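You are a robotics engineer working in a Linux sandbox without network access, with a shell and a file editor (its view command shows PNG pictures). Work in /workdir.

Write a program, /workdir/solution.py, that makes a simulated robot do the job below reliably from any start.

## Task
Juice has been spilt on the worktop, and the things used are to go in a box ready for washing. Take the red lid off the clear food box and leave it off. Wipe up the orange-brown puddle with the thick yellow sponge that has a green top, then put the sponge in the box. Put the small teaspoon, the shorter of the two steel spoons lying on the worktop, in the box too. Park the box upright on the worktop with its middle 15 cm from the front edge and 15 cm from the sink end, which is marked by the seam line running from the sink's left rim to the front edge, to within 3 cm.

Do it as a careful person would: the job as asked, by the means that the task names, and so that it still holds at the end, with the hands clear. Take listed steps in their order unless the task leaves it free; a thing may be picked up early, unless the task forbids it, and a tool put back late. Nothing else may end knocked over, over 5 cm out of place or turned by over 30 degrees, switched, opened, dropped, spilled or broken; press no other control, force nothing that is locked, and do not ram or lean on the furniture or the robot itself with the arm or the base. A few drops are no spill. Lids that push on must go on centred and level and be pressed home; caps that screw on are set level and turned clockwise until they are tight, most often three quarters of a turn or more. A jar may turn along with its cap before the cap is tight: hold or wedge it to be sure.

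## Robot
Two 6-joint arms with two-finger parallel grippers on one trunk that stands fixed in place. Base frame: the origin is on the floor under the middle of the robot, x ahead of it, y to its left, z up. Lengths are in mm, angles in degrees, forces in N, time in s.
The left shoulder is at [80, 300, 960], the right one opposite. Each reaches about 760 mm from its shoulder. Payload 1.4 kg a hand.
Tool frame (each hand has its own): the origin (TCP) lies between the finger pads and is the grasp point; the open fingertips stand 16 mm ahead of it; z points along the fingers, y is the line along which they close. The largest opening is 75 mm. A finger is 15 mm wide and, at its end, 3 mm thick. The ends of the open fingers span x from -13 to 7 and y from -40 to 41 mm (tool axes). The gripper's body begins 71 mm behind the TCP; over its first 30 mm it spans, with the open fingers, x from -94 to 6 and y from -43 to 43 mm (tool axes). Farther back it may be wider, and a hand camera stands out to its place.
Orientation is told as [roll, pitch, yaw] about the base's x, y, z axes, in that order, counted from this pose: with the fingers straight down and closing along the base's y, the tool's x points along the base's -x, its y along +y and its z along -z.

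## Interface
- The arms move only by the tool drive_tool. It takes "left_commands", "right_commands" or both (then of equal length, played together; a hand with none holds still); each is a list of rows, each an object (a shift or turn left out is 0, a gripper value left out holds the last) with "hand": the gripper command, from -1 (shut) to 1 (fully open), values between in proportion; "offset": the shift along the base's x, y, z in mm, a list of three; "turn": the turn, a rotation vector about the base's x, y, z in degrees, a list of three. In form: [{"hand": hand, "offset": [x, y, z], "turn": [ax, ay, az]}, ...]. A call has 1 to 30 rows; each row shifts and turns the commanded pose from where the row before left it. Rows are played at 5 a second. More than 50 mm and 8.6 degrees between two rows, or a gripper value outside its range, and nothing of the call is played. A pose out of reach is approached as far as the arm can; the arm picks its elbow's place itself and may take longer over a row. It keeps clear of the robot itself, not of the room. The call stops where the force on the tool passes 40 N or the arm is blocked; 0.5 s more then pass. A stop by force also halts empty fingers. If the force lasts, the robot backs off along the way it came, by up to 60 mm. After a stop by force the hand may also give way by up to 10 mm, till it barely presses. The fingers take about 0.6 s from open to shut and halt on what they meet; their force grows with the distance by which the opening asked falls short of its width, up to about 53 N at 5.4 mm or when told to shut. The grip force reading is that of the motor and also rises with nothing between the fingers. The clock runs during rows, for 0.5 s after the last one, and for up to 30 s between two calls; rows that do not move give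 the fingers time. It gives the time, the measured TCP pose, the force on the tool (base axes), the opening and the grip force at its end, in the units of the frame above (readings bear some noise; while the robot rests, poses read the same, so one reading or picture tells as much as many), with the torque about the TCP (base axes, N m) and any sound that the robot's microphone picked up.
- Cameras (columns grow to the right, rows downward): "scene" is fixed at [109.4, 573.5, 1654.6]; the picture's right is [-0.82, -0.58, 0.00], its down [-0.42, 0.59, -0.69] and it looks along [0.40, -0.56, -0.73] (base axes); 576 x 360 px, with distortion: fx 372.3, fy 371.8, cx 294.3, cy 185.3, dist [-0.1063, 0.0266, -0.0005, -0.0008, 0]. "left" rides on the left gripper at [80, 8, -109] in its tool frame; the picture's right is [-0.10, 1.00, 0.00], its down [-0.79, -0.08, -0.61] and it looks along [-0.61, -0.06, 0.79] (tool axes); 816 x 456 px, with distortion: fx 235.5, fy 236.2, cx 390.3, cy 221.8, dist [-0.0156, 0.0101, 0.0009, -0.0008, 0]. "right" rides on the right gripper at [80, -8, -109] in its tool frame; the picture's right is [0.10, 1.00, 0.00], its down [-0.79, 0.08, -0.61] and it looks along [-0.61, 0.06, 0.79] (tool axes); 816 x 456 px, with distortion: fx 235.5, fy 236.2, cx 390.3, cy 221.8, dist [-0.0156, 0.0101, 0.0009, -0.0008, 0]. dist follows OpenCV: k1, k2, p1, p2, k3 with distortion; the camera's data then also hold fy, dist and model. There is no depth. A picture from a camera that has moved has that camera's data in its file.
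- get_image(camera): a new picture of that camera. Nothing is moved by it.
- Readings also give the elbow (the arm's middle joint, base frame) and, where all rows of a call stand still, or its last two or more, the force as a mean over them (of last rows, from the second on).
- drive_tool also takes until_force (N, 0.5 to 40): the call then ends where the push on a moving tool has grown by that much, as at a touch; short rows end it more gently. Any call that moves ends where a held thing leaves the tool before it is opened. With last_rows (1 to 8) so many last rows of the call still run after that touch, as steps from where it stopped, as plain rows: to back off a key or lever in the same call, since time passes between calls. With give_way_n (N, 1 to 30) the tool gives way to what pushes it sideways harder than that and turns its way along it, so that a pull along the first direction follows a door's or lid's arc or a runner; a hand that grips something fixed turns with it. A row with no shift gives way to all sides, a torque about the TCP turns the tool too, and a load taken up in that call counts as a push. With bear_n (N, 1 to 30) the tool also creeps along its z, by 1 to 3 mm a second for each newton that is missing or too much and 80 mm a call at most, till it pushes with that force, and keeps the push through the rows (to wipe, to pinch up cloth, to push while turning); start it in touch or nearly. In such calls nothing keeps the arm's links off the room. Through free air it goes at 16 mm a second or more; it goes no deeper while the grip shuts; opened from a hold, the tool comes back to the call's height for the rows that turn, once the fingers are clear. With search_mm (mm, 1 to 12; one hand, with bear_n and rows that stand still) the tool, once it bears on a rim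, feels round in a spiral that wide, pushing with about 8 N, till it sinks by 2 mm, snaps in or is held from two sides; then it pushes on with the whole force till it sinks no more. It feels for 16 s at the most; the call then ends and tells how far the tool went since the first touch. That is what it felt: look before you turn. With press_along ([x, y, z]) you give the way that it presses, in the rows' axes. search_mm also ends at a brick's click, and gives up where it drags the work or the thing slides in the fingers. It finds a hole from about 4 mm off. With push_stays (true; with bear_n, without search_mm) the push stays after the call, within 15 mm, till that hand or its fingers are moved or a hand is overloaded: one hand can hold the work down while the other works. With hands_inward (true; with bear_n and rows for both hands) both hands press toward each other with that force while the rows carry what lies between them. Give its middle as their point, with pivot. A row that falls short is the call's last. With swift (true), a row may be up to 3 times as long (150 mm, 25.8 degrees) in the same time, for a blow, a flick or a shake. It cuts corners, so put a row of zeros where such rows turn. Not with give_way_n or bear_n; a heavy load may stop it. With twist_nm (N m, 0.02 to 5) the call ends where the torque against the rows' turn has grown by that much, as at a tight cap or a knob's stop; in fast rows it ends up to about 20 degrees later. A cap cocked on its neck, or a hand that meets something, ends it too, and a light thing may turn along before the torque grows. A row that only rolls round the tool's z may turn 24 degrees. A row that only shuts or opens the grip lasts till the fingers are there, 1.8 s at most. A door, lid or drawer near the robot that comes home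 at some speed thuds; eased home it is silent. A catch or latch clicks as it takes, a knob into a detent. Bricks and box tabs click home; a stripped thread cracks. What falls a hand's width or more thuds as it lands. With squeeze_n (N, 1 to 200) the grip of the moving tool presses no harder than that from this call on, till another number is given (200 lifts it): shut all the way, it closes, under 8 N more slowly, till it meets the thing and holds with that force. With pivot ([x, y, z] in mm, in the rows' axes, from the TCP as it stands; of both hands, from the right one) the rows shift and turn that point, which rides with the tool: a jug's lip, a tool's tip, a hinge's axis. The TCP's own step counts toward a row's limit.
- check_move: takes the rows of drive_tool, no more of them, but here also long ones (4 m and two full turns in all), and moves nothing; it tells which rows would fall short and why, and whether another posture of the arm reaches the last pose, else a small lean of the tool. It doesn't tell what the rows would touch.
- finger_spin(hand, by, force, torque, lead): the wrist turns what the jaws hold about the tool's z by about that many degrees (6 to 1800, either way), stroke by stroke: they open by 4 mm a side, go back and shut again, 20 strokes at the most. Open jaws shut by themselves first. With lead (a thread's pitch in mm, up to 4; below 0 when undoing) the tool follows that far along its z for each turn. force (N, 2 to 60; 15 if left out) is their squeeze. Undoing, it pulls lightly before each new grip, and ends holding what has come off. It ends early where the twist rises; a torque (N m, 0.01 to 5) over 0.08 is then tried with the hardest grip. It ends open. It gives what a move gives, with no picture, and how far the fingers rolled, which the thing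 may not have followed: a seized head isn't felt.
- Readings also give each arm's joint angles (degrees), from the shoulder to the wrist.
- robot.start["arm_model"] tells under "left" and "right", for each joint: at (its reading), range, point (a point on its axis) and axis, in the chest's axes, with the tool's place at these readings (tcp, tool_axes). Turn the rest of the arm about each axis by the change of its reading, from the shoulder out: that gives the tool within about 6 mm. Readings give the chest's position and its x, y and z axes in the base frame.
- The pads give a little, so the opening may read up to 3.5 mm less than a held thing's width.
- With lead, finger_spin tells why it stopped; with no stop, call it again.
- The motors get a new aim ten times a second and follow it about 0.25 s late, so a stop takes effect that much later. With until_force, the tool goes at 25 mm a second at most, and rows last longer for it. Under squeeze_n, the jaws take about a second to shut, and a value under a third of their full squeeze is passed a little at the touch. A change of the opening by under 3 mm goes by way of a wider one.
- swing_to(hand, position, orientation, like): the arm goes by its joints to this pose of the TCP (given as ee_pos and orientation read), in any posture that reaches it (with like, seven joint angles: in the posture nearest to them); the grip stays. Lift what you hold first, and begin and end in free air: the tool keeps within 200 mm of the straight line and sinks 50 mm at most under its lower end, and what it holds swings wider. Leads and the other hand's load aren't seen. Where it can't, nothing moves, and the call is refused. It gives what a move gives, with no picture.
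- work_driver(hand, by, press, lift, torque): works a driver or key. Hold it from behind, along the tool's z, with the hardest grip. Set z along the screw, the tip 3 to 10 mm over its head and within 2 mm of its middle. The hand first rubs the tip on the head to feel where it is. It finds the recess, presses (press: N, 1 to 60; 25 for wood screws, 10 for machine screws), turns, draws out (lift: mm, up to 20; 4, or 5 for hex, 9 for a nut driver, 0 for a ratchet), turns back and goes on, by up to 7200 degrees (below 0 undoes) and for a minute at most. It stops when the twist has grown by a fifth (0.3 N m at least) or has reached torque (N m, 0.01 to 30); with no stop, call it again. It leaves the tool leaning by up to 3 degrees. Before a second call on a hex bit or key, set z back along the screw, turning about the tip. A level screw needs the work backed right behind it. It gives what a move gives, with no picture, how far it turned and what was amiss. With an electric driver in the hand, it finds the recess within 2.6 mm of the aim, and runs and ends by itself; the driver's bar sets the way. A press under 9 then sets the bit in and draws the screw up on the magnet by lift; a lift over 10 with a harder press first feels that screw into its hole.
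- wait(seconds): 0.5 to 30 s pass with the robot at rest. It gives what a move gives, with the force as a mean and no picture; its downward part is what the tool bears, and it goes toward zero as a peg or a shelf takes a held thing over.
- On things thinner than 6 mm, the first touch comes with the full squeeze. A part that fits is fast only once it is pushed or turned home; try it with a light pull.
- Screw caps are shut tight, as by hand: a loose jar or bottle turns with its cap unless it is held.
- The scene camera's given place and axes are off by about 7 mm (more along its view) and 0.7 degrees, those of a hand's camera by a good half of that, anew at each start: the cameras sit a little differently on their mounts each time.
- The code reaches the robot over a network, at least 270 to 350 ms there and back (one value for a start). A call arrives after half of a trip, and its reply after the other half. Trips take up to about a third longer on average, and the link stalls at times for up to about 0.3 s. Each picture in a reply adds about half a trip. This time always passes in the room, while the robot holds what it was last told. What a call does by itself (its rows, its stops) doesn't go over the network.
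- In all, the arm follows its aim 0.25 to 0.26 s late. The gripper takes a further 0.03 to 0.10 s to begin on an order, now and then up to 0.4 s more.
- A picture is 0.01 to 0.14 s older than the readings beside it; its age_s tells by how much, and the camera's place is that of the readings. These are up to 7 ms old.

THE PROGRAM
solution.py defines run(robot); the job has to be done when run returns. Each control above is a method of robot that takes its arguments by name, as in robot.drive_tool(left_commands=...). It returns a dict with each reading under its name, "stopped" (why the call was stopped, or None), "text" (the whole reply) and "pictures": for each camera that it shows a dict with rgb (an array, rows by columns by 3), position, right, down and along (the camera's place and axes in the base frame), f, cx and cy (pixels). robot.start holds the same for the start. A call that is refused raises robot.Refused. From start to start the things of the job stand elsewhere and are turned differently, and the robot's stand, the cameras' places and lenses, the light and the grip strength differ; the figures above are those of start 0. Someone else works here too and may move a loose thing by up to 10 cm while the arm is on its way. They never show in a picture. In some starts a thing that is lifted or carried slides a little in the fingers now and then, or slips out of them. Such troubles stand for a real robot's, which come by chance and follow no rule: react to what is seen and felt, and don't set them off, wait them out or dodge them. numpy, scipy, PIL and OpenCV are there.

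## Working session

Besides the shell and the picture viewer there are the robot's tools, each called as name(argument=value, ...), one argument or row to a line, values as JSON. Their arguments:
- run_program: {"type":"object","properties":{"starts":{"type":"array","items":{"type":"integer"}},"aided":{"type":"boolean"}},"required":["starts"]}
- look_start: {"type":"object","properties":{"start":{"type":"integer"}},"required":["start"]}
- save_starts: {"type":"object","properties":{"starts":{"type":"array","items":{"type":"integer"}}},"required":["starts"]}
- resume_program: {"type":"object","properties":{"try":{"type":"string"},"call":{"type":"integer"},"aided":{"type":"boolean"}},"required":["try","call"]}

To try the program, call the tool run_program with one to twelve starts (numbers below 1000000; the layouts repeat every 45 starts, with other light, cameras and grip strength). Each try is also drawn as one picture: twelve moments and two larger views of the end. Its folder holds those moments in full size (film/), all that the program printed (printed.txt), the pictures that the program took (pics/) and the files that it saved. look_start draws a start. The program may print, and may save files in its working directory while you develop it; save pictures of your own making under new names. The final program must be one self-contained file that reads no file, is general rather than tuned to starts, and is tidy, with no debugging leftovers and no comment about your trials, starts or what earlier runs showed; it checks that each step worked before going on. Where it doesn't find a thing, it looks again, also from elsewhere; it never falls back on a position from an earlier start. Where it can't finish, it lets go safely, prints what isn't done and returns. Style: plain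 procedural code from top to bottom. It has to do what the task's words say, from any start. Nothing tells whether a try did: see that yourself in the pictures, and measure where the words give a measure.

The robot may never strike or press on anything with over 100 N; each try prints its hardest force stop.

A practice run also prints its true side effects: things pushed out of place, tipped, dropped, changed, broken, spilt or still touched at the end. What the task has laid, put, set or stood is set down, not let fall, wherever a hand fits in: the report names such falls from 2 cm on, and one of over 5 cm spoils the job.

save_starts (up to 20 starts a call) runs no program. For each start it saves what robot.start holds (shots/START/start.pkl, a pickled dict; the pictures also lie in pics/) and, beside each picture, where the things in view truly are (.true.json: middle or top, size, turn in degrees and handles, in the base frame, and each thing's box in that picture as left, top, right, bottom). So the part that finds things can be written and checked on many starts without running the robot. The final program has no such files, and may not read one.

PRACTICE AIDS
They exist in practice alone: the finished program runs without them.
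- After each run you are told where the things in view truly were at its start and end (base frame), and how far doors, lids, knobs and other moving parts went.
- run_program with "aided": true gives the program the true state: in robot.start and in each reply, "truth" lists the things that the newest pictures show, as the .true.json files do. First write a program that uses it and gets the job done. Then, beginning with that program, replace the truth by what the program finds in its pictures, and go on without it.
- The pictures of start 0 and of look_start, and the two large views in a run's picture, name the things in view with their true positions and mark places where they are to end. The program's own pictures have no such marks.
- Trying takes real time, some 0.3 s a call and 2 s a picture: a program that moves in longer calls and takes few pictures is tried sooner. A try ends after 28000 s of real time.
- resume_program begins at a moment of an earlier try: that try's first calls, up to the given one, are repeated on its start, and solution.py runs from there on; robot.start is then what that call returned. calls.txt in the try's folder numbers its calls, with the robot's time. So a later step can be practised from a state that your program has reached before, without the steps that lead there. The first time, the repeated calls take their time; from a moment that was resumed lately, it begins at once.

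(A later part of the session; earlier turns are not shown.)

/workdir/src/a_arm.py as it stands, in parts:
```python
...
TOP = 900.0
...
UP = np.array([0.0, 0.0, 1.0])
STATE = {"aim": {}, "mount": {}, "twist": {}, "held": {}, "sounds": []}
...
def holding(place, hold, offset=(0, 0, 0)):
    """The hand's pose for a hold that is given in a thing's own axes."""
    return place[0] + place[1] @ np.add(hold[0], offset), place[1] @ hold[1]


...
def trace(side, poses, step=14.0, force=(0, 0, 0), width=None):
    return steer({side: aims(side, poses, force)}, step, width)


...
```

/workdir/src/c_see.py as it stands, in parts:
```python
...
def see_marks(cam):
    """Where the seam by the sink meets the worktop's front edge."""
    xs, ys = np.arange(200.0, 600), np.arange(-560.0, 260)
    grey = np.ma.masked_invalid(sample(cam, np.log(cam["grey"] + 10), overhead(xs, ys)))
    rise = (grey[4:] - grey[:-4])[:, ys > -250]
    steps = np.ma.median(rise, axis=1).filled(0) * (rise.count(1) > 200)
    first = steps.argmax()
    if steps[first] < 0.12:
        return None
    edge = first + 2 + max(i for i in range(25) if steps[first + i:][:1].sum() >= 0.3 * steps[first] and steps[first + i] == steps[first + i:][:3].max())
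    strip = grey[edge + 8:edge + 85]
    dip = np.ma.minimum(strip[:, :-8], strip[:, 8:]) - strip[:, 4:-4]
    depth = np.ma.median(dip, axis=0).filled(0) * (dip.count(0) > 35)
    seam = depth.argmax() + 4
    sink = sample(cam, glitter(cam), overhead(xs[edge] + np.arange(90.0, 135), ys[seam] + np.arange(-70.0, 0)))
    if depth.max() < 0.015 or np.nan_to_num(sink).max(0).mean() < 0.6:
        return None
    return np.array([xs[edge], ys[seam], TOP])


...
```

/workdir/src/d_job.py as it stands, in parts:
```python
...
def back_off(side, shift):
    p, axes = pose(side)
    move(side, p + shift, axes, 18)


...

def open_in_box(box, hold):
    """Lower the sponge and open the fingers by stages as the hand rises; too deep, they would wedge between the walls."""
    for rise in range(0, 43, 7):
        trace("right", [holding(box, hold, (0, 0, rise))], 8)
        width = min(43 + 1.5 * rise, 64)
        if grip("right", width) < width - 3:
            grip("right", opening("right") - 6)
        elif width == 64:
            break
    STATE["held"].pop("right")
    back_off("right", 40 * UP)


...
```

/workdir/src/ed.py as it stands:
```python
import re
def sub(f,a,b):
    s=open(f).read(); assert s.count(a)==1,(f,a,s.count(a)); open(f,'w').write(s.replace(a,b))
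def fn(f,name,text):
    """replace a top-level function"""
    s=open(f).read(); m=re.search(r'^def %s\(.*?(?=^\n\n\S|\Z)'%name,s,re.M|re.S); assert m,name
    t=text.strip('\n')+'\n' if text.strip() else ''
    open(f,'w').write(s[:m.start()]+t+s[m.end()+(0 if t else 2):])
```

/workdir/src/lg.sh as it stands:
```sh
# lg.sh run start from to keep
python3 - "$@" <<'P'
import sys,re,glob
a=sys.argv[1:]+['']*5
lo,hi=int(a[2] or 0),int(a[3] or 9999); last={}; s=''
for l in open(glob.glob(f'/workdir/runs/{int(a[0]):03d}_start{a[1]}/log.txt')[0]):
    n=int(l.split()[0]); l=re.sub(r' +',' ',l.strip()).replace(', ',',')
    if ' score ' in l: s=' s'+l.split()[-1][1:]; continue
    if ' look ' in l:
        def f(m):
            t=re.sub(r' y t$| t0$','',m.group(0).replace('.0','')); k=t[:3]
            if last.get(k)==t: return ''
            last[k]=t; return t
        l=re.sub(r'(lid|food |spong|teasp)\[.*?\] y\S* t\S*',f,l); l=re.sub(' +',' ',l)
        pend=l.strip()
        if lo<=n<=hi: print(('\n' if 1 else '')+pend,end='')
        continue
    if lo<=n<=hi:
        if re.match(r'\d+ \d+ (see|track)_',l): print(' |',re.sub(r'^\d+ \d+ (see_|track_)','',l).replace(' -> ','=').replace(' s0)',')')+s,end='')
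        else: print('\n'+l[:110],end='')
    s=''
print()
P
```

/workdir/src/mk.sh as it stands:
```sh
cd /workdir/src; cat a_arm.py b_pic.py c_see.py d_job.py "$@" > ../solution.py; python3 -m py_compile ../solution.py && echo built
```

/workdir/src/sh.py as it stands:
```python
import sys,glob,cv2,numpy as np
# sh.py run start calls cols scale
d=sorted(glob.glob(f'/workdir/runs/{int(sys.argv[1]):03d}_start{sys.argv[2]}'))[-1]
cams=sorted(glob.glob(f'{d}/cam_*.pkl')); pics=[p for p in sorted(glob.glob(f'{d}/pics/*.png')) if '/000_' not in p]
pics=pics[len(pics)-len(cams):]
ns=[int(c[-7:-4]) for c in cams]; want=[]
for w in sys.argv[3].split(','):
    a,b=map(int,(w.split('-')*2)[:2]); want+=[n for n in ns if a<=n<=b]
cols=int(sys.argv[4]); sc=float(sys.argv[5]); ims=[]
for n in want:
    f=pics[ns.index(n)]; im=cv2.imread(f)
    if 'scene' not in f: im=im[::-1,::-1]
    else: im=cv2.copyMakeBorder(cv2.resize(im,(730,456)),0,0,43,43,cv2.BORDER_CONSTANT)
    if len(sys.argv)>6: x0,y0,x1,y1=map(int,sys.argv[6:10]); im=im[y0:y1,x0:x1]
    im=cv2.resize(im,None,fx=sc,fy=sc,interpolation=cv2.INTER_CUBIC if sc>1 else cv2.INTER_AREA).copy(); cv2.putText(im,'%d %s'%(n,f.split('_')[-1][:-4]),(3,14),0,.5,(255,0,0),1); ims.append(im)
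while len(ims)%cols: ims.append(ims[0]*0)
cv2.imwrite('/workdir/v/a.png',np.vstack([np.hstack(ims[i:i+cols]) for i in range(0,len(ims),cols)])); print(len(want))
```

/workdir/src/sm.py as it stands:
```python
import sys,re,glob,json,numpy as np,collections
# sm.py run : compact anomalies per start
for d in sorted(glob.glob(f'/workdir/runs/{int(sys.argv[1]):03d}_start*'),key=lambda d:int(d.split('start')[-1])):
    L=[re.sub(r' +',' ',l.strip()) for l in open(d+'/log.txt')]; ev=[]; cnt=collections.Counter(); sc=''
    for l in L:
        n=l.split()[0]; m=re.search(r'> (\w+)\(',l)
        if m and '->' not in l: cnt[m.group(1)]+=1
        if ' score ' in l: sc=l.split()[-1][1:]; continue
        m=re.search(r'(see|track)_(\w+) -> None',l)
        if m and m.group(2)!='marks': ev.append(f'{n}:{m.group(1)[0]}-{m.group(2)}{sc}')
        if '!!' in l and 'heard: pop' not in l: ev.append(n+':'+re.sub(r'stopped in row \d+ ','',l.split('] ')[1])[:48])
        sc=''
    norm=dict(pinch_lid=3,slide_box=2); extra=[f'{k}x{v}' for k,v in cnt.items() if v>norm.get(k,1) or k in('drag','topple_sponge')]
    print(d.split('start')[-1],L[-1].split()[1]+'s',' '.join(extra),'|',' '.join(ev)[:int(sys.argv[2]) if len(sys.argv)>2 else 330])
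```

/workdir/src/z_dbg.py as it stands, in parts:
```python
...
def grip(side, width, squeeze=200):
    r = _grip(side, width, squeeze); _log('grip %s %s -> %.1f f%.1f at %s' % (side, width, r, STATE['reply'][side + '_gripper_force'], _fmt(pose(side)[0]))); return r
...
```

run_program(
  starts=[3,17,18,19,21,22,23,25,26,27,29,30],
  aided=true,
)

```text
start 3: the program ran to its end; ended at 360 s after 209 calls; force stops 0; side effects: sponge was laid on the spill, not wiped over it; picture: runs/055_start3/film.png
truly, at the start (base frame, mm): food box middle [570.0, 50.0, 930.0], turned 0.0 degrees; sponge middle [548.0, -238.0, 945.0]; teaspoon middle [692.0, 249.0, 907.0], turned -3.0 degrees; worktop top [710.0, 520.0, 900.0], turned -90.0 degrees; scouring pad middle [480.0, 400.0, 905.0]; top kitchen drawer middle [572.0, 85.0, 777.0], slid to 0.0 (shut 0.0, open 475.0); lid middle [570.0, 50.0, 959.0], turned 0.0 degrees; second kitchen drawer middle [572.0, 85.0, 634.0], slid to 0.0 (shut 0.0, open 475.0)
truly, at the end (base frame, mm): food box middle [453.0, 60.0, 930.0], turned 21.0 degrees; sponge middle [538.0, -216.0, 918.0]; teaspoon middle [692.0, 249.0, 907.0], turned -3.0 degrees; worktop top [710.0, 520.0, 900.0], turned -90.0 degrees; scouring pad middle [480.0, 400.0, 905.0]; lid middle [441.0, 543.0, 913.0], turned -1.0 degrees; mug middle [460.0, 684.0, 954.0], turned -90.0 degrees; plain spoon middle [706.0, 442.0, 905.0], turned -2.0 degrees; side plate middle [710.0, 600.0, 910.0], turned -60.0 degrees
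truly, parts that move: top kitchen drawer slides from 0 (shut) to 475 (open) mm: 0 at the start, 0 to 0 on the way, 0 at the end; second kitchen drawer slides from 0 (shut) to 475 (open) mm: 0 at the start, 0 to 0 on the way, 0 at the end
Stopped: the sponge could not be picked up
Not done: wipe up the puddle; put the sponge in the box; put the teaspoon in the box; park the box

start 17: the program ran to its end; ended at 423 s after 264 calls; force stops 0; side effects: none; picture: runs/055_start17/film.png
truly, at the start (base frame, mm): food box middle [620.0, 0.0, 930.0], turned 0.0 degrees; sponge middle [699.0, -251.0, 916.0]; teaspoon middle [652.0, 223.0, 907.0], turned 146.0 degrees; worktop top [760.0, 470.0, 900.0], turned -90.0 degrees; scouring pad middle [530.0, 350.0, 905.0]; mug middle [510.0, 634.0, 954.0], turned -90.0 degrees; top kitchen drawer middle [622.0, 35.0, 777.0], slid to 0.0 (shut 0.0, open 475.0); lid middle [620.0, 0.0, 959.0], turned 0.0 degrees
truly, at the end (base frame, mm): food box middle [545.0, -169.0, 930.0], turned 10.0 degrees; sponge middle [546.0, -170.0, 920.0]; teaspoon middle [549.0, -161.0, 942.0], turned 171.0 degrees; worktop top [760.0, 470.0, 900.0], turned -90.0 degrees; lid middle [484.0, 498.0, 913.0], turned 1.0 degrees; scouring pad middle [530.0, 350.0, 905.0]; mug middle [510.0, 634.0, 954.0], turned -90.0 degrees; side plate middle [760.0, 550.0, 910.0], turned -60.0 degrees; plain spoon middle [756.0, 392.0, 905.0], turned -2.0 degrees
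truly, parts that move: top kitchen drawer slides from 0 (shut) to 475 (open) mm: 0 at the start, 0 to 0 on the way, 0 at the end; second kitchen drawer slides from 0 (shut) to 475 (open) mm: 0 at the start, 0 to 0 on the way, 0 at the end; right pan cupboard door turns from 0 (shut) to 108 (open) degrees: 0 at the start, 0 to 0 on the way, 0 at the end

start 18: the program ran to its end; ended at 316 s after 209 calls; force stops 0; side effects: food box is still touched; picture: runs/055_start18/film.png
truly, at the start (base frame, mm): food box middle [570.0, 0.0, 930.0], turned 0.0 degrees; sponge middle [704.0, -137.0, 916.0]; teaspoon middle [559.0, 208.0, 907.0], turned -68.0 degrees; worktop top [710.0, 470.0, 900.0], turned -90.0 degrees; scouring pad middle [480.0, 350.0, 905.0]; top kitchen drawer middle [572.0, 35.0, 777.0], slid to 0.0 (shut 0.0, open 475.0); lid middle [570.0, 0.0, 959.0], turned 0.0 degrees; second kitchen drawer middle [572.0, 35.0, 634.0], slid to 0.0 (shut 0.0, open 475.0); mug middle [460.0, 634.0, 954.0], turned -90.0 degrees
truly, at the end (base frame, mm): food box middle [395.0, -373.0, 1068.0], turned -12.0 degrees; sponge middle [401.0, -375.0, 1056.0]; teaspoon middle [559.0, 208.0, 907.0], turned -68.0 degrees; worktop top [710.0, 470.0, 900.0], turned -90.0 degrees; lid middle [450.0, 491.0, 913.0], turned -2.0 degrees; scouring pad middle [480.0, 350.0, 905.0]; mug middle [460.0, 634.0, 954.0], turned -90.0 degrees; side plate middle [710.0, 550.0, 910.0], turned -60.0 degrees; plain spoon middle [706.0, 392.0, 905.0], turned -2.0 degrees
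truly, parts that move: top kitchen drawer slides from 0 (shut) to 475 (open) mm: 0 at the start, 0 to 0 on the way, 0 at the end; second kitchen drawer slides from 0 (shut) to 475 (open) mm: 0 at the start, 0 to 0 on the way, 0 at the end; spray bottle trigger turns from 0 (shut) to 20 (open) degrees: -0 at the start, -0 to -0 on the way, -0 at the end
Stopped: the sponge was not found
Not done: put the sponge in the box; put the teaspoon in the box; park the box

start 19: the program ran to its end; ended at 406 s after 249 calls; force stops 0; side effects: none; picture: runs/055_start19/film.png
truly, at the start (base frame, mm): food box middle [570.0, 50.0, 930.0], turned 0.0 degrees; sponge middle [627.0, -121.0, 916.0]; teaspoon middle [569.0, 285.0, 907.0], turned -155.0 degrees; worktop top [710.0, 520.0, 900.0], turned -90.0 degrees; scouring pad middle [480.0, 400.0, 905.0]; top kitchen drawer middle [572.0, 85.0, 777.0], slid to 0.0 (shut 0.0, open 475.0); lid middle [570.0, 50.0, 959.0], turned 0.0 degrees; second kitchen drawer middle [572.0, 85.0, 634.0], slid to 0.0 (shut 0.0, open 475.0)
truly, at the end (base frame, mm): food box middle [495.0, -120.0, 930.0], turned 10.0 degrees; sponge middle [497.0, -118.0, 920.0]; teaspoon middle [493.0, -118.0, 942.0], turned -171.0 degrees; worktop top [710.0, 520.0, 900.0], turned -90.0 degrees; scouring pad middle [475.0, 393.0, 905.0]; lid middle [478.0, 553.0, 913.0], turned -4.0 degrees; plain spoon middle [706.0, 442.0, 905.0], turned -2.0 degrees; side plate middle [710.0, 600.0, 910.0], turned -60.0 degrees
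truly, parts that move: top kitchen drawer slides from 0 (shut) to 475 (open) mm: 0 at the start, 0 to 0 on the way, 0 at the end; second kitchen drawer slides from 0 (shut) to 475 (open) mm: 0 at the start, 0 to 0 on the way, 0 at the end

start 21: the program ran to its end; ended at 479 s after 294 calls; force stops 0; side effects: none; picture: runs/055_start21/film.png
truly, at the start (base frame, mm): food box middle [570.0, 0.0, 930.0], turned 0.0 degrees; sponge middle [613.0, -165.0, 916.0]; teaspoon middle [645.0, 173.0, 907.0], turned 126.0 degrees; worktop top [710.0, 470.0, 900.0], turned -90.0 degrees; scouring pad middle [480.0, 350.0, 905.0]; top kitchen drawer middle [572.0, 35.0, 777.0], slid to 0.0 (shut 0.0, open 475.0); lid middle [570.0, 0.0, 959.0], turned 0.0 degrees; second kitchen drawer middle [572.0, 35.0, 634.0], slid to 0.0 (shut 0.0, open 475.0); mug middle [460.0, 634.0, 954.0], turned -90.0 degrees
truly, at the end (base frame, mm): food box middle [496.0, -168.0, 930.0], turned 10.0 degrees; sponge middle [506.0, -167.0, 920.0]; teaspoon middle [498.0, -162.0, 942.0], turned 176.0 degrees; lid middle [460.0, 483.0, 913.0], turned -3.0 degrees; scouring pad middle [480.0, 350.0, 905.0]; mug middle [460.0, 634.0, 954.0], turned -90.0 degrees; side plate middle [710.0, 550.0, 910.0], turned -60.0 degrees; plain spoon middle [706.0, 392.0, 905.0], turned -2.0 degrees
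truly, parts that move: top kitchen drawer slides from 0 (shut) to 475 (open) mm: 0 at the start, 0 to 0 on the way, 0 at the end; second kitchen drawer slides from 0 (shut) to 475 (open) mm: 0 at the start, 0 to 0 on the way, 0 at the end; spray bottle trigger turns from 0 (shut) to 20 (open) degrees: -0 at the start, -0 to -0 on the way, -0 at the end; third kitchen drawer slides from 0 (shut) to 475 (open) mm: 0 at the start, 0 to 0 on the way, 0 at the end

start 22: the program ran to its end; ended at 378 s after 240 calls; force stops 0; side effects: none; picture: runs/055_start22/film.png
truly, at the start (base frame, mm): food box middle [570.0, 0.0, 930.0], turned 0.0 degrees; sponge middle [632.0, -237.0, 916.0]; teaspoon middle [534.0, 207.0, 907.0], turned 70.0 degrees; worktop top [710.0, 470.0, 900.0], turned -90.0 degrees; scouring pad middle [480.0, 350.0, 905.0]; top kitchen drawer middle [572.0, 35.0, 777.0], slid to 0.0 (shut 0.0, open 475.0); lid middle [570.0, 0.0, 959.0], turned 0.0 degrees; second kitchen drawer middle [572.0, 35.0, 634.0], slid to 0.0 (shut 0.0, open 475.0); mug middle [460.0, 634.0, 954.0], turned -90.0 degrees
truly, at the end (base frame, mm): food box middle [495.0, -168.0, 930.0], turned 11.0 degrees; sponge middle [497.0, -167.0, 920.0]; teaspoon middle [492.0, -161.0, 941.0], turned 16.0 degrees; worktop top [710.0, 470.0, 900.0], turned -90.0 degrees; lid middle [473.0, 488.0, 913.0], turned -6.0 degrees; scouring pad middle [481.0, 348.0, 905.0]; mug middle [460.0, 634.0, 954.0], turned -90.0 degrees; side plate middle [710.0, 550.0, 910.0], turned -60.0 degrees; plain spoon middle [706.0, 392.0, 905.0], turned -2.0 degrees
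truly, parts that move: top kitchen drawer slides from 0 (shut) to 475 (open) mm: 0 at the start, 0 to 0 on the way, 0 at the end; second kitchen drawer slides from 0 (shut) to 475 (open) mm: 0 at the start, 0 to 0 on the way, 0 at the end

start 23: the program ran to its end; ended at 383 s after 236 calls; force stops 0; side effects: none; picture: runs/055_start23/film.png
truly, at the start (base frame, mm): food box middle [570.0, 50.0, 930.0], turned 0.0 degrees; sponge middle [665.0, -208.0, 917.0]; teaspoon middle [705.0, 274.0, 907.0], turned 50.0 degrees; worktop top [710.0, 520.0, 900.0], turned -90.0 degrees; scouring pad middle [480.0, 400.0, 905.0]; top kitchen drawer middle [572.0, 85.0, 777.0], slid to 0.0 (shut 0.0, open 475.0); lid middle [570.0, 50.0, 959.0], turned 0.0 degrees; second kitchen drawer middle [572.0, 85.0, 634.0], slid to 0.0 (shut 0.0, open 475.0)
truly, at the end (base frame, mm): food box middle [494.0, -116.0, 930.0], turned 10.0 degrees; sponge middle [488.0, -117.0, 920.0]; teaspoon middle [494.0, -119.0, 942.0], turned 6.0 degrees; scouring pad middle [480.0, 400.0, 905.0]; lid middle [437.0, 547.0, 913.0], turned -1.0 degrees; mug middle [460.0, 684.0, 954.0], turned -90.0 degrees; plain spoon middle [706.0, 442.0, 905.0], turned -2.0 degrees
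truly, parts that move: top kitchen drawer slides from 0 (shut) to 475 (open) mm: 0 at the start, 0 to 0 on the way, 0 at the end; second kitchen drawer slides from 0 (shut) to 475 (open) mm: 0 at the start, 0 to 0 on the way, 0 at the end; spray bottle trigger turns from 0 (shut) to 20 (open) degrees: -0 at the start, -0 to -0 on the way, -0 at the end

start 25: the program ran to its end; ended at 467 s after 285 calls; force stops 0; side effects: none; picture: runs/055_start25/film.png
truly, at the start (base frame, mm): food box middle [570.0, 0.0, 930.0], turned 0.0 degrees; sponge middle [640.0, -119.0, 916.0]; teaspoon middle [693.0, 136.0, 907.0], turned -46.0 degrees; worktop top [710.0, 470.0, 900.0], turned -90.0 degrees; scouring pad middle [480.0, 350.0, 905.0]; top kitchen drawer middle [572.0, 35.0, 777.0], slid to 0.0 (shut 0.0, open 475.0); lid middle [570.0, 0.0, 959.0], turned 0.0 degrees; second kitchen drawer middle [572.0, 35.0, 634.0], slid to 0.0 (shut 0.0, open 475.0); mug middle [460.0, 634.0, 954.0], turned -90.0 degrees
truly, at the end (base frame, mm): food box middle [495.0, -174.0, 930.0], turned 10.0 degrees; sponge middle [499.0, -173.0, 920.0]; teaspoon middle [493.0, -172.0, 941.0], turned 10.0 degrees; scouring pad middle [480.0, 350.0, 905.0]; plain spoon middle [706.0, 392.0, 905.0], turned -2.0 degrees
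truly, parts that move: top kitchen drawer slides from 0 (shut) to 475 (open) mm: 0 at the start, 0 to 0 on the way, 0 at the end; second kitchen drawer slides from 0 (shut) to 475 (open) mm: 0 at the start, 0 to 0 on the way, 0 at the end; spray bottle trigger turns from 0 (shut) to 20 (open) degrees: -0 at the start, -0 to -0 on the way, -0 at the end; third kitchen drawer slides from 0 (shut) to 475 (open) mm: 0 at the start, 0 to 0 on the way, 0 at the end

start 26: the program ran to its end; ended at 449 s after 257 calls; force stops 0; side effects: none; picture: runs/055_start26/film.png
truly, at the start (base frame, mm): food box middle [520.0, 100.0, 930.0], turned 0.0 degrees; sponge middle [683.0, -145.0, 916.0]; teaspoon middle [618.0, 339.0, 907.0], turned -79.0 degrees; worktop top [660.0, 570.0, 900.0], turned -90.0 degrees; scouring pad middle [430.0, 450.0, 905.0]; lid middle [520.0, 100.0, 959.0], turned 0.0 degrees; top kitchen drawer middle [522.0, 135.0, 777.0], slid to 0.0 (shut 0.0, open 475.0); plain spoon middle [656.0, 492.0, 905.0], turned -2.0 degrees
truly, at the end (base frame, mm): food box middle [449.0, -73.0, 930.0], turned 12.0 degrees; sponge middle [455.0, -70.0, 920.0]; teaspoon middle [445.0, -81.0, 941.0], turned -8.0 degrees; worktop top [660.0, 570.0, 900.0], turned -90.0 degrees; scouring pad middle [430.0, 450.0, 905.0]; lid middle [410.0, 596.0, 913.0], turned -2.0 degrees; plain spoon middle [656.0, 492.0, 905.0], turned -2.0 degrees; mug middle [410.0, 734.0, 954.0], turned -90.0 degrees; side plate middle [660.0, 650.0, 910.0], turned -60.0 degrees; bowl middle [741.0, -515.0, 882.0], turned -90.0 degrees; small whisk middle [763.0, -378.0, 845.0], turned 84.0 degrees; patterned fork middle [739.0, -361.0, 833.0],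 turned 47.0 degrees; bowl middle [741.0, -515.0, 854.0], turned -90.0 degrees; slim teaspoon middle [731.0, -324.0, 826.0], turned 1.0 degrees; slim teaspoon middle [732.0, -333.0, 826.0], turned 12.0 degrees; small fork middle [766.0, -373.0, 830.0], turned 138.0 degrees
truly, parts that move: top kitchen drawer slides from 0 (shut) to 475 (open) mm: 0 at the start, 0 to 0 on the way, 0 at the end; second kitchen drawer slides from 0 (shut) to 475 (open) mm: 0 at the start, 0 to 0 on the way, 0 at the end

start 27: the program ran to its end; ended at 383 s after 227 calls; force stops 0; side effects: none; picture: runs/055_start27/film.png
truly, at the start (base frame, mm): food box middle [570.0, 0.0, 930.0], turned 0.0 degrees; sponge middle [683.0, -173.0, 916.0]; teaspoon middle [582.0, 183.0, 907.0], turned -59.0 degrees; worktop top [710.0, 470.0, 900.0], turned -90.0 degrees; scouring pad middle [480.0, 350.0, 905.0]; top kitchen drawer middle [572.0, 35.0, 777.0], slid to 0.0 (shut 0.0, open 475.0); lid middle [570.0, 0.0, 959.0], turned 0.0 degrees; second kitchen drawer middle [572.0, 35.0, 634.0], slid to 0.0 (shut 0.0, open 475.0)
truly, at the end (base frame, mm): food box middle [493.0, -172.0, 930.0], turned 10.0 degrees; sponge middle [499.0, -170.0, 920.0]; teaspoon middle [493.0, -172.0, 941.0], turned 10.0 degrees; scouring pad middle [480.0, 350.0, 905.0]; plain spoon middle [706.0, 392.0, 905.0], turned -2.0 degrees
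truly, parts that move: top kitchen drawer slides from 0 (shut) to 475 (open) mm: 0 at the start, 0 to 0 on the way, 0 at the end; second kitchen drawer slides from 0 (shut) to 475 (open) mm: 0 at the start, 0 to 0 on the way, 0 at the end

start 29: the program ran to its end; ended at 376 s after 227 calls; force stops 0; side effects: none; picture: runs/055_start29/film.png
truly, at the start (base frame, mm): food box middle [570.0, 50.0, 930.0], turned 0.0 degrees; sponge middle [680.0, -150.0, 916.0]; teaspoon middle [508.0, 267.0, 907.0], turned 29.0 degrees; worktop top [710.0, 520.0, 900.0], turned -90.0 degrees; scouring pad middle [480.0, 400.0, 905.0]; top kitchen drawer middle [572.0, 85.0, 777.0], slid to 0.0 (shut 0.0, open 475.0); lid middle [570.0, 50.0, 959.0], turned 0.0 degrees; second kitchen drawer middle [572.0, 85.0, 634.0], slid to 0.0 (shut 0.0, open 475.0)
truly, at the end (base frame, mm): food box middle [498.0, -116.0, 930.0], turned 10.0 degrees; sponge middle [499.0, -116.0, 920.0]; teaspoon middle [496.0, -114.0, 942.0], turned 9.0 degrees; worktop top [710.0, 520.0, 900.0], turned -90.0 degrees; scouring pad middle [480.0, 400.0, 905.0]; lid middle [446.0, 540.0, 913.0], turned -3.0 degrees; mug middle [460.0, 684.0, 954.0], turned -90.0 degrees; plain spoon middle [706.0, 442.0, 905.0], turned -2.0 degrees; side plate middle [710.0, 600.0, 910.0], turned -60.0 degrees
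truly, parts that move: top kitchen drawer slides from 0 (shut) to 475 (open) mm: 0 at the start, 0 to 0 on the way, 0 at the end; second kitchen drawer slides from 0 (shut) to 475 (open) mm: 0 at the start, 0 to 0 on the way, 0 at the end; right pan cupboard door turns from 0 (shut) to 108 (open) degrees: 0 at the start, 0 to 0 on the way, 0 at the end

start 30: the program ran to its end; ended at 365 s after 224 calls; force stops 0; side effects: none; picture: runs/055_start30/film.png
truly, at the start (base frame, mm): food box middle [520.0, 100.0, 930.0], turned 0.0 degrees; sponge middle [625.0, -165.0, 916.0]; teaspoon middle [517.0, 284.0, 907.0], turned 13.0 degrees; worktop top [660.0, 570.0, 900.0], turned -90.0 degrees; scouring pad middle [430.0, 450.0, 905.0]; lid middle [520.0, 100.0, 959.0], turned 0.0 degrees; top kitchen drawer middle [522.0, 135.0, 777.0], slid to 0.0 (shut 0.0, open 475.0); plain spoon middle [656.0, 492.0, 905.0], turned -2.0 degrees
truly, at the end (base frame, mm): food box middle [446.0, -72.0, 930.0], turned 9.0 degrees; sponge middle [455.0, -71.0, 920.0]; teaspoon middle [444.0, -74.0, 941.0], turned 10.0 degrees; worktop top [660.0, 570.0, 900.0], turned -90.0 degrees; scouring pad middle [432.0, 451.0, 905.0]; lid middle [432.0, 609.0, 913.0], turned -8.0 degrees; plain spoon middle [656.0, 492.0, 905.0], turned -2.0 degrees; mug middle [410.0, 734.0, 954.0], turned -90.0 degrees; side plate middle [660.0, 650.0, 910.0], turned -60.0 degrees; bowl middle [741.0, -515.0, 882.0], turned -90.0 degrees; small whisk middle [763.0, -378.0, 845.0], turned 84.0 degrees; patterned fork middle [739.0, -361.0, 833.0], turned 47.0 degrees; bowl middle [741.0, -515.0, 854.0], turned -90.0 degrees; slim teaspoon middle [731.0, -324.0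, 826.0], turned 1.0 degrees; slim teaspoon middle [732.0, -333.0, 826.0], turned 12.0 degrees
truly, parts that move: top kitchen drawer slides from 0 (shut) to 475 (open) mm: 0 at the start, 0 to 0 on the way, 0 at the end; spray bottle trigger turns from 0 (shut) to 20 (open) degrees: -0 at the start, -0 to -0 on the way, -0 at the end; second kitchen drawer slides from 0 (shut) to 475 (open) mm: 0 at the start, 0 to 0 on the way, 0 at the end
```

```bash
cd /workdir/src; python3 sm.py 55; sh lg.sh 55 18 135 210
```

```text
3 354s topple_spongex1 dragx7 | 106:s-lid.99 129:s-sponge.66 142:t-sponge.54 151:t-sponge.51 160:t-sponge.53
17 420s dragx2 | 147:(right hand): the held thing left the tool; the  159:(right hand): the held thing left the tool; the  206:s-spoon.53 208:t-box.07
18 312s take_spongex2 dragx1 | 108:s-lid.00 180:(right hand): the held thing left the tool; the  189:s-sponge 191:s-sponge 192:s-sponge.40 193:s-sponge 195:s-sponge 197:s-sponge 199:s-sponge 201:s-sponge 203:s-sponge 205:s-sponge 207:s-sponge
19 402s shift_lidx2 dragx2 | 202:s-spoon
21 476s dragx2 | 106:s-lid.96 158:t-box.14 166:t-box.13 174:t-box.14 204:t-spoon.18 243:(left hand): the arm was blocked; the commanded  244:t-box.13 244:s-spoon0.37 260:s-box.18
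22 374s dragx1 | 146:(right hand): the held thing left the tool; the 
23 380s dragx1 | 
25 463s dragx4 topple_spongex1 | 8:s-room_for_lid.41 179:(right hand): the held thing left the tool; the 
26 444s dragx1 wipex2 | 139:t-sponge.52 143:s-sponge.46 154:(right hand): the held thing left the tool; the  191:(right hand): the held thing left the tool; the  198:(right hand): the held thing left the tool; the 
27 379s dragx1 | 181:t-box.14
29 372s dragx1 | 179:s-spoon.21
30 361s  | 10:s-room_for_lid.78 12:s-room_for_lid.04 127:s-sponge.37 138:(right hand): the held thing left the tool; the  140:(right hand): the held thing left the tool; the  146:(right hand): the held thing left the tool; the  177:s-spoon.00

136 214 look right [694,-127,971] | sponge=([702,-129,921] y-10) s.91
140 223 grip right 75 -> 74.9 f0.0 at [616,-148,973]
143 227 look right [504,-189,1067] spong[626,-149,916] | sponge=([620,-152,922] y-165) s.97
146 230 look right [572,-165,996] | sponge=([620,-150,919] y16) s.90
149 234 look right [610,-153,960] | sponge=([623,-150,917] y15) s.71
152 239 grip right 28 -> 29.0 f9.9 at [625,-149,928]
153 240 take_sponge -> ([0,0,10] y180 s42)
156 243 look right [484,-163,1018] spong[483,-162,1004] | juice=[arr(2257,3)]
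156 243 > wipe(arr(2257,3))
170 267 look right [482,-169,1034] spong[481,-166,1020] | juice=[]
170 267 wipe_puddle -> ([0,0,10] y180 s42)
170 267 > load_sponge(([0,0,10] y180 s42))
172 270 look right [453,7,1015] spong[455,10,998] | box=([455,-9,935] y15) s.30
175 272 look right [456,-10,1003] spong[458,-6,987] | box=([454,-10,933] y16) s.33
177 277 grip right 43.0 -> 43.8 f5.0 at [452,-12,954]
179 280 grip right 53.5 -> 53.2 f3.6 at [454,-12,960]
180 281 !! ['right'] stopped in row 2 (right hand): the held thing left the tool; the commanded pose is now th
181 282 grip right 64.0 -> 62.6 f0.0 at [454,-12,961]
185 286 look right [394,-43,1058] food [387,-41,1029] y38 t11 spong[389,-40,1018] | box=([394,133,924] y60) s.23
186 286 look right [394,-43,1058] | load=[0,0]
186 286 > take_sponge([451,-14,993])
187 290 grip right 75 -> 63.3 f0.1 at [395,-43,1058]
189 291 look right [411,-48,1047] food [402,-47,1018] y36 t17 spong[403,-47,1007] | sponge=None
191 293 look right [326,-39,1106] food [317,-35,1076] y12 t13 spong[319,-36,1065] | sponge=None
192 293 look scene | sponge=None s.40
193 293 look left [388,406,1088] | sponge=None
195 298 look right [390,-127,1106] food [385,-127,1078] y62 t11 spong[386,-125,1068] | sponge=None
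197 300 look right [333,-23,1028] food [321,-27,998] y46 t27 spong[323,-26,985] | sponge=None
199 302 look right [445,-75,1062] food [441,-73,1033] y32 t7 spong[447,-70,1022] | sponge=None
201 304 look right [371,25,1066] food [364,28,1035] y47 t7 spong[370,33,1024] | sponge=None
203 307 look right [427,-146,1035] food [416,-147,1008] y23 t22 spong[420,-146,995] | sponge=None
205 309 look right [286,17,1083] food [277,18,1051] y56 t14 spong[281,22,1039] | sponge=None
207 312 look right [330,-149,1058] food [317,-150,1030] y31 t26 spong[321,-148,1017] | sponge=None
207 312 > let_go()
```

```bash
cd /workdir/src; python3 - <<'P'
from ed import *
fn('d_job.py','open_in_box','''
def open_in_box(box, hold):
    """Lower the sponge and open the fingers by stages, easing them off the box's walls before each rise."""
    for rise in range(0, 43, 7):
        trace("right", [holding(box, hold, (0, 0, rise))], 8)
        if grip("right", grip("right", min(43 + 1.5 * rise, 66)) - 4) > 59:
            break
    STATE["held"].pop("right")
    back_off("right", 40 * UP)
''')
sub('c_see.py','return np.array([xs[edge], ys[seam], TOP])','return np.array([xs[edge] - 6, ys[seam], TOP])')
P
sh lg.sh 55 3 120 215; python3 sh.py 55 3 129-152 3 0.5
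```

```text
121 198 grip left 30 -> 29.9 f0.1 at [435,107,959]
125 202 look left [410,92,1043] food [453,60,930] y21 | box=([455,69,928] y21) s.40
125 202 put_box -> ([455,69,928] y21 s0)
126 206 > wipe_puddle([[501,-87,900],arr(3054,3)])
126 206 > take_sponge([661,-117,900])
127 208 grip right 75 -> 75.0 f0.0 at [402,-372,1089]
129 210 look right [510,-162,1079] | sponge=None s.66
131 214 look right [438,-83,1128] | sponge=([552,-234,943] y-104 s43) s.61
131 214 > topple_sponge(([552,-234,943] y-104 s43))
135 225 grip right 75 -> 74.9 f0.0 at [551,-205,989]
138 229 look right [501,-241,1045] spong[549,-219,926] | sponge=([543,-217,941] y-97 s11) s.88
138 229 > drag(right,([543,-217,941] y83 s0),track_sponge,[0,-19.16,13],75,[-25,-4,0],-45.00)
140 235 look right [511,-227,1037] | sponge=([544,-217,948] y77) s.74
142 237 look right [552,-222,994] | sponge=None s.54
143 239 grip right 75 -> 75.0 f0.0 at [554,-222,996]
146 244 look right [490,-225,1035] | sponge=([542,-216,940] y-97 s11) s.88
146 244 > drag(right,([542,-216,940] y83 s0),track_sponge,[0,-19.18,13],75,[-25,-4,0],-45.00)
148 250 look right [512,-227,1031] | sponge=([544,-218,948] y77) s.71
151 253 look right [552,-222,994] | sponge=None s.51
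152 255 grip right 75 -> 75.0 f0.0 at [553,-222,996]
155 260 look right [490,-224,1036] | sponge=([542,-215,940] y-97 s11) s.89
155 260 > drag(right,([542,-215,940] y83 s0),track_sponge,[0,-19.16,13],75,[-25,-4,0],-45.00)
157 265 look right [510,-224,1034] | sponge=([544,-217,949] y77) s.71
160 269 look right [553,-222,993] | sponge=None s.53
161 271 grip right 75 -> 75.0 f0.0 at [552,-222,991]
164 276 look right [490,-223,1035] spong[549,-218,925] | sponge=([543,-215,939] y-97 s9) s.89
164 276 > drag(right,([543,-215,939] y83 s0),track_sponge,[0,-19.17,13],75,[-25,-4,0],-45.00)
166 281 look right [512,-225,1031] | sponge=([543,-217,948] y78) s.77
168 283 look right [551,-222,995] | sponge=([544,-212,945] y79) s.56
172 292 grip right 75 -> 74.9 f0.0 at [520,-206,985]
175 298 look right [490,-224,1036] spong[543,-215,918] | sponge=([540,-213,929] y92) s.86
175 298 > drag(right,([540,-213,929] y92 s0),track_sponge,[0,-19.78,13],75,[-25,-4,0],-45.00)
177 302 look right [511,-220,1022] | sponge=([536,-213,942] y92) s.93
179 304 look right [545,-215,988] | sponge=([537,-210,939] y92) s.90
183 313 grip right 75 -> 75.0 f0.1 at [522,-201,987]
186 318 look right [487,-222,1039] spong[540,-215,918] | sponge=([536,-213,929] y95) s.91
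186 318 > drag(right,([536,-213,929] y95 s0),track_sponge,[0,-19.92,13],75,[-25,-4,0],-45.00)
188 323 look right [505,-218,1023] | sponge=([534,-213,943] y96) s.91
191 326 look right [545,-211,990] | sponge=([534,-211,939] y95) s.93
195 334 grip right 75 -> 74.6 f0.0 at [517,-198,988]
198 340 look right [484,-221,1038] spong[539,-215,918] | sponge=([537,-213,928] y98) s.90
198 340 > drag(right,([537,-213,928] y98 s0),track_sponge,[0,-19.98,13],75,[-25,-5,0],-45.00)
200 344 look right [507,-218,1022] | sponge=([533,-214,943] y97) s.94
203 347 look right [542,-213,987] | sponge=([533,-214,939] y98) s.93
206 354 > let_go()
8
```

View /workdir/v/a.png

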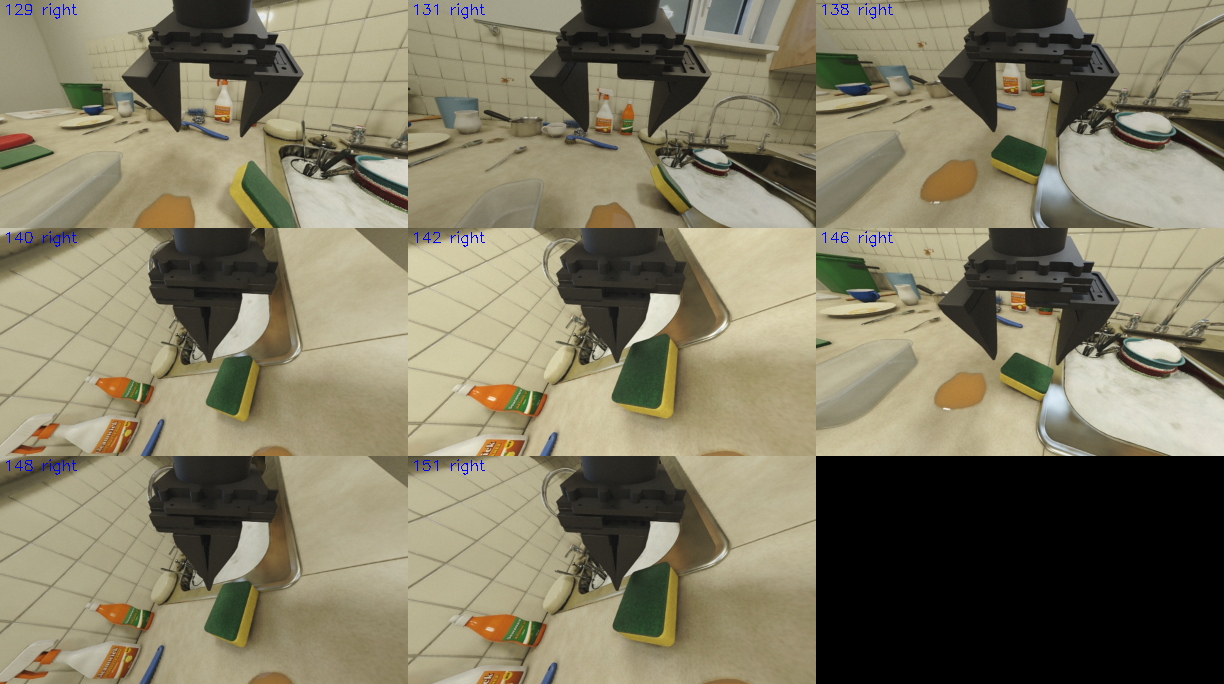

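```bash
cd /workdir/src; cat > t21.py <<'P'
import re,glob,sys
for d in sorted(sum([glob.glob(f'/workdir/runs/{int(r):03d}_start*') for r in sys.argv[1:]],[])):
    try: L=[re.sub(' +',' ',l.strip()) for l in open(d+'/log.txt')]
    except: continue
    for i,l in enumerate(L):
        m=re.search(r'> drag\(right, \((\[.*?\]) y(\S+) .*track_sponge, (\[.*?\]), \d+, (\[.*?\]), (\S+)\)',l)
        if m:
            nx=next((x for x in L[i:] if 'see_sponge -> (' in x),'')
            tr=[x for x in L[i:i+12] if 'track_sponge -> None' in x]
            print(d.split('/')[-1],l.split()[0],m[1],'y',m[2],'shift',m[4],'swing',m[5],'->',nx.split('-> ')[-1],'LOST' if tr else '')
P
python3 t21.py 50 51 52 55 | sed 's/, /,/g'
```

```text
050_start1 123 [666,-118,928] y -46 shift [-60,-18,0] swing 45.00 -> ([566,-146,931] y11 s0) 
050_start2 133 [612,-187,930] y 71 shift [-24,-5,0] swing -45.00 -> ([589,-194,928] y58 s0) 
050_start4 120 [629,-56,922] y 103 shift [-45,-19,0] swing -45.00 -> ([581,-65,922] y66 s0) 
051_start0 129 [667,-163,917] y -57 shift [-51,-11,0] swing 45.00 -> ([610,-175,920] y-13 s0) 
051_start1 128 [667,-120,930] y -46 shift [-61,-18,0] swing 45.00 -> ([594,-132,912] y176 s0) 
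051_start2 124 [613,-187,930] y 71 shift [-24,-5,0] swing -45.00 -> ([588,-192,928] y55 s0) 
051_start20 123 [817,-196,917] y 7 shift [-149,-20,0] swing 1.10 -> ([672,-212,920] y8 s0) 
051_start28 125 [669,-131,925] y 62 shift [-60,-17,0] swing -45.00 -> ([613,-142,925] y39 s0) 
051_start35 125 [667,-149,918] y 32 shift [-54,-13,0] swing -17.57 -> ([617,-162,918] y13 s0) 
051_start41 151 [698,-31,916] y 86 shift [-113,-48,0] swing -45.00 -> ([593,-65,918] y44 s0) 
051_start5 131 [649,-135,917] y 0 shift [-40,-11,0] swing 15.60 -> ([618,-139,917] y16 s0) 
051_start6 124 [689,-170,922] y -37 shift [-71,-15,0] swing 45.00 -> ([632,-175,923] y-3 s0) 
051_start8 123 [753,-47,933] y 13 shift [-141,-51,0] swing 7.05 -> ([610,-92,933] y23 s0) 
052_start56 126 [639,-170,919] y 64 shift [-24,-5,0] swing -45.00 -> ([614,-168,920] y54 s0) 
052_start58 135 [679,-224,918] y 94 shift [-53,-7,0] swing -45.00 -> ([626,-218,918] y59 s0) 
052_start58 148 [626,-218,918] y 59 shift [-25,-4,0] swing -45.00 -> ([605,-218,918] y42 s0) 
052_start59 136 [701,-245,917] y -75 shift [-74,-6,0] swing 45.00 -> ([633,-253,917] y149 s0) 
052_start60 134 [617,-86,922] y -60 shift [-25,-9,0] swing 45.00 -> ([595,-91,922] y149 s0) 
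052_start61 142 [661,-125,925] y 79 shift [-54,-16,0] swing -45.00 -> ([605,-133,926] y41 s0) 
052_start69 122 [710,-71,924] y -24 shift [-112,-39,0] swing 43.21 -> ([602,-103,927] y11 s0) 
052_start73 126 [671,-130,923] y 62 shift [-62,-17,0] swing -45.00 -> ([611,-141,924] y-154 s0) 
052_start76 124 [655,-117,922] y 58 shift [-50,-15,0] swing -40.69 -> ([608,-132,924] y-159 s0) 
055_start17 128 [695,-249,928] y -32 shift [-67,-5,0] swing 36.26 -> ([642,-245,927] y-5 s0) 
055_start18 130 [698,-141,919] y -12 shift [-85,-21,0] swing 26.07 -> ([620,-152,922] y-165 s0) 
055_start19 133 [623,-121,925] y 90 shift [-24,-8,0] swing -45.00 -> ([602,-123,925] y81 s0) 
055_start19 144 [602,-123,925] y 81 shift [-24,-8,0] swing -45.00 -> ([582,-123,925] y70 s0) 
055_start22 126 [627,-234,927] y -58 shift [-25,-3,0] swing 45.00 -> ([616,-237,926] y143 s0) 
055_start25 125 [636,-120,925] y 87 shift [-32,-10,0] swing -45.00 -> ([607,-123,927] y53 s0) 
055_start25 158 [649,-133,925] y 74 shift [-41,-12,0] swing -45.00 -> ([613,-140,925] y55 s0) 
055_start26 124 [670,-138,938] y 99 shift [-59,-16,0] swing -45.00 -> ([619,-151,933] y66 s0) 
055_start27 124 [683,-170,928] y -9 shift [-65,-14,0] swing 20.85 -> ([616,-178,931] y13 s0) 
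055_start29 121 [675,-149,924] y 70 shift [-62,-15,0] swing -45.00 -> ([613,-158,925] y33 s0) 
055_start3 138 [543,-217,941] y 83 shift [-25,-4,0] swing -45.00 -> ([542,-216,940] y-97 s11) LOST
055_start3 146 [542,-216,940] y 83 shift [-25,-4,0] swing -45.00 -> ([542,-215,940] y-97 s11) LOST
055_start3 155 [542,-215,940] y 83 shift [-25,-4,0] swing -45.00 -> ([543,-215,939] y-97 s9) LOST
055_start3 164 [543,-215,939] y 83 shift [-25,-4,0] swing -45.00 -> ([540,-213,929] y92 s0) 
055_start3 175 [540,-213,929] y 92 shift [-25,-4,0] swing -45.00 -> ([536,-213,929] y95 s0) 
055_start3 186 [536,-213,929] y 95 shift [-25,-4,0] swing -45.00 -> ([537,-213,928] y98 s0) 
055_start3 198 [537,-213,928] y 98 shift [-25,-5,0] swing -45.00 ->  
```

```bash
cd /workdir/src; sh lg.sh 55 25 122 200;  sh lg.sh 55 26 120 215
```

```text
122 197 > wipe_puddle([[497,-146,900],arr(2660,3)])
122 197 > take_sponge([657,-176,900])
123 199 grip right 75 -> 75.0 f0.0 at [402,-372,1089]
125 201 look right [503,-209,1079] | sponge=([636,-120,925] y87) s.92
125 201 > drag(right,([636,-120,925] y87 s0),track_sponge,[0,-18.71,13],75,[-32,-10,0],-45.00)
127 205 look right [608,-137,1018] | sponge=([636,-114,930] y88) s.97
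130 208 look right [647,-118,975] | sponge=([637,-113,929] y89) s.96
134 217 grip right 75 -> 74.8 f0.1 at [613,-113,981]
137 222 look right [495,-163,1058] spong[609,-122,916] | sponge=([607,-123,927] y53) s.96
140 226 look right [577,-160,997] | sponge=([610,-126,927] y53) s.87
143 229 look right [607,-136,970] | sponge=([610,-124,923] y54) s.82
146 234 grip right 28 -> 27.4 f5.9 at [612,-127,924]
148 239 grip right 75 -> 75.0 f0.1 at [612,-127,964]
151 242 look right [499,-160,1079] spong[611,-117,933] | sponge=([615,-115,938] y69 s90) s.86
151 242 > topple_sponge(([615,-115,938] y69 s90))
155 253 grip right 75 -> 74.5 f0.1 at [640,-126,976]
158 258 look right [508,-150,1069] spong[653,-134,916] | sponge=([649,-133,925] y74) s.96
158 258 > drag(right,([649,-133,925] y74 s0),track_sponge,[0,-16.96,13],75,[-41,-12,0],-45.00)
160 262 look right [614,-151,1022] | sponge=([649,-129,930] y74) s.97
163 265 look right [656,-136,976] | sponge=([649,-125,928] y74) s.97
167 274 grip right 75 -> 75.0 f0.1 at [614,-130,983]
170 279 look right [498,-174,1063] spong[617,-139,916] | sponge=([613,-140,925] y55) s.95
173 283 look right [584,-178,1000] | sponge=([618,-143,928] y54) s.85
176 286 look right [611,-152,968] | sponge=([617,-140,925] y55) s.81
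179 292 !! ['right'] stopped in row 2 (right hand): the held thing left the tool; the commanded pose is now th
180 293 grip right 28 -> 29.0 f14.6 at [618,-139,930]
181 294 take_sponge -> ([0,0,10] y180 s42)
184 298 look right [489,-158,1037] spong[496,-158,1031] | juice=[arr(2680,3)]
184 298 > wipe(arr(2680,3))
198 323 look right [488,-164,1038] spong[491,-164,1025] | juice=[]
198 323 wipe_puddle -> ([0,0,10] y180 s42)
198 323 > load_sponge(([0,0,10] y180 s42))
200 326 look right [452,14,1031] spong[459,13,1015] | box=([450,21,941] y16) s.33

120 202 look left [435,124,1029] food [443,122,930] y27 | box=([441,124,933] y26) s.63
120 202 put_box -> ([441,124,933] y26 s0)
121 206 > wipe_puddle([[445,-34,900],arr(2769,3)])
121 206 > take_sponge([605,-64,900])
122 208 grip right 75 -> 75.0 f0.0 at [402,-373,1092]
124 210 look right [499,-107,1067] | sponge=([670,-138,938] y99 s3) s.96
124 210 > drag(right,([670,-138,938] y99 s0),track_sponge,[0,-19.89,13],75,[-59,-16,0],-45.00)
126 216 look right [642,-147,1029] | sponge=([679,-141,944] y101) s.96
129 219 look right [690,-140,980] | sponge=([681,-141,943] y101) s.94
133 228 grip right 75 -> 74.9 f0.1 at [627,-144,994]
136 233 look right [498,-185,1061] spong[621,-154,916] | sponge=([619,-151,933] y66) s.82
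139 239 look right [595,-192,1012] | sponge=None s.52
140 241 grip right 75 -> 74.9 f0.0 at [596,-193,1013]
143 244 look right [510,-183,1061] | sponge=None s.46
145 250 look right [365,-105,1113] | sponge=([621,-140,926] y64) s.91
148 255 look right [598,-182,999] | sponge=([612,-161,921] y64) s.60
151 258 look right [608,-172,960] | sponge=([621,-159,929] y61) s.61
154 263 !! ['right'] stopped in row 2 (right hand): the held thing left the tool; the commanded pose is now th
155 265 grip right 28 -> 32.6 f10.3 at [619,-156,934]
156 267 take_sponge -> ([0,0,10] y180 s42)
159 271 look right [418,-60,1045] spong[449,-51,1064] | juice=[arr(2017,3)]
159 271 > wipe(arr(2017,3))
173 296 look right [438,-66,1037] spong[449,-71,1017] | juice=[arr(42,3)]
173 296 > wipe(arr(42,3))
181 309 look right [461,-53,1031] spong[473,-57,1010] | juice=[]
181 309 wipe_puddle -> ([0,0,10] y180 s42)
181 309 > load_sponge(([0,0,10] y180 s42))
183 312 look right [440,126,1025] spong[460,118,1000] | box=([440,157,931] y27) s.24
186 315 look right [442,159,1001] food [443,123,930] y26 spong[464,148,976] | box=([440,169,926] y27) s.20
188 320 grip right 43.0 -> 47.5 f6.0 at [455,180,981]
190 327 grip right 53.5 -> 46.8 f0.1 at [449,173,967]
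191 329 !! ['right'] stopped in row 2 (right hand): the held thing left the tool; the commanded pose is now th
192 330 grip right 40.8 -> 40.5 f0.0 at [446,173,963]
194 338 grip right 64.0 -> 46.1 f0.1 at [439,169,961]
195 340 grip right 40.1 -> 42.8 f0.4 at [440,169,958]
197 348 grip right 64 -> 52.1 f0.0 at [439,168,968]
198 350 !! ['right'] stopped in row 2 (right hand): the held thing left the tool; the commanded pose is now th
199 352 grip right 46.1 -> 45.6 f11.6 at [439,167,971]
201 354 grip right 64 -> 60.8 f0.2 at [440,170,975]
202 356 grip right 54.8 -> 55.3 f3.4 at [440,170,975]
204 358 grip right 64 -> 64.0 f0.0 at [440,168,982]
207 362 look right [384,62,1054] food [453,154,930] y26 spong[457,157,920] | box=([441,160,935] y26) s.58
208 362 look right [384,62,1054] | load=[4793,0]
209 367 > load_spoon()
209 367 > take_spoon([584,273,900])
210 368 grip left 75 -> 74.6 f0.0 at [390,407,1089]
212 370 look left [506,276,1057] | box=([455,154,935] y27) s.31 | spoon=([618,338,902] y-74) s.44 | spoon=([618,338,902] y-74)
212 370 spoon_hold -> ([-5,0,18] y-155 s43)
215 375 look left [594,369,993] | spoon=([621,333,898] y-79) s.41
```

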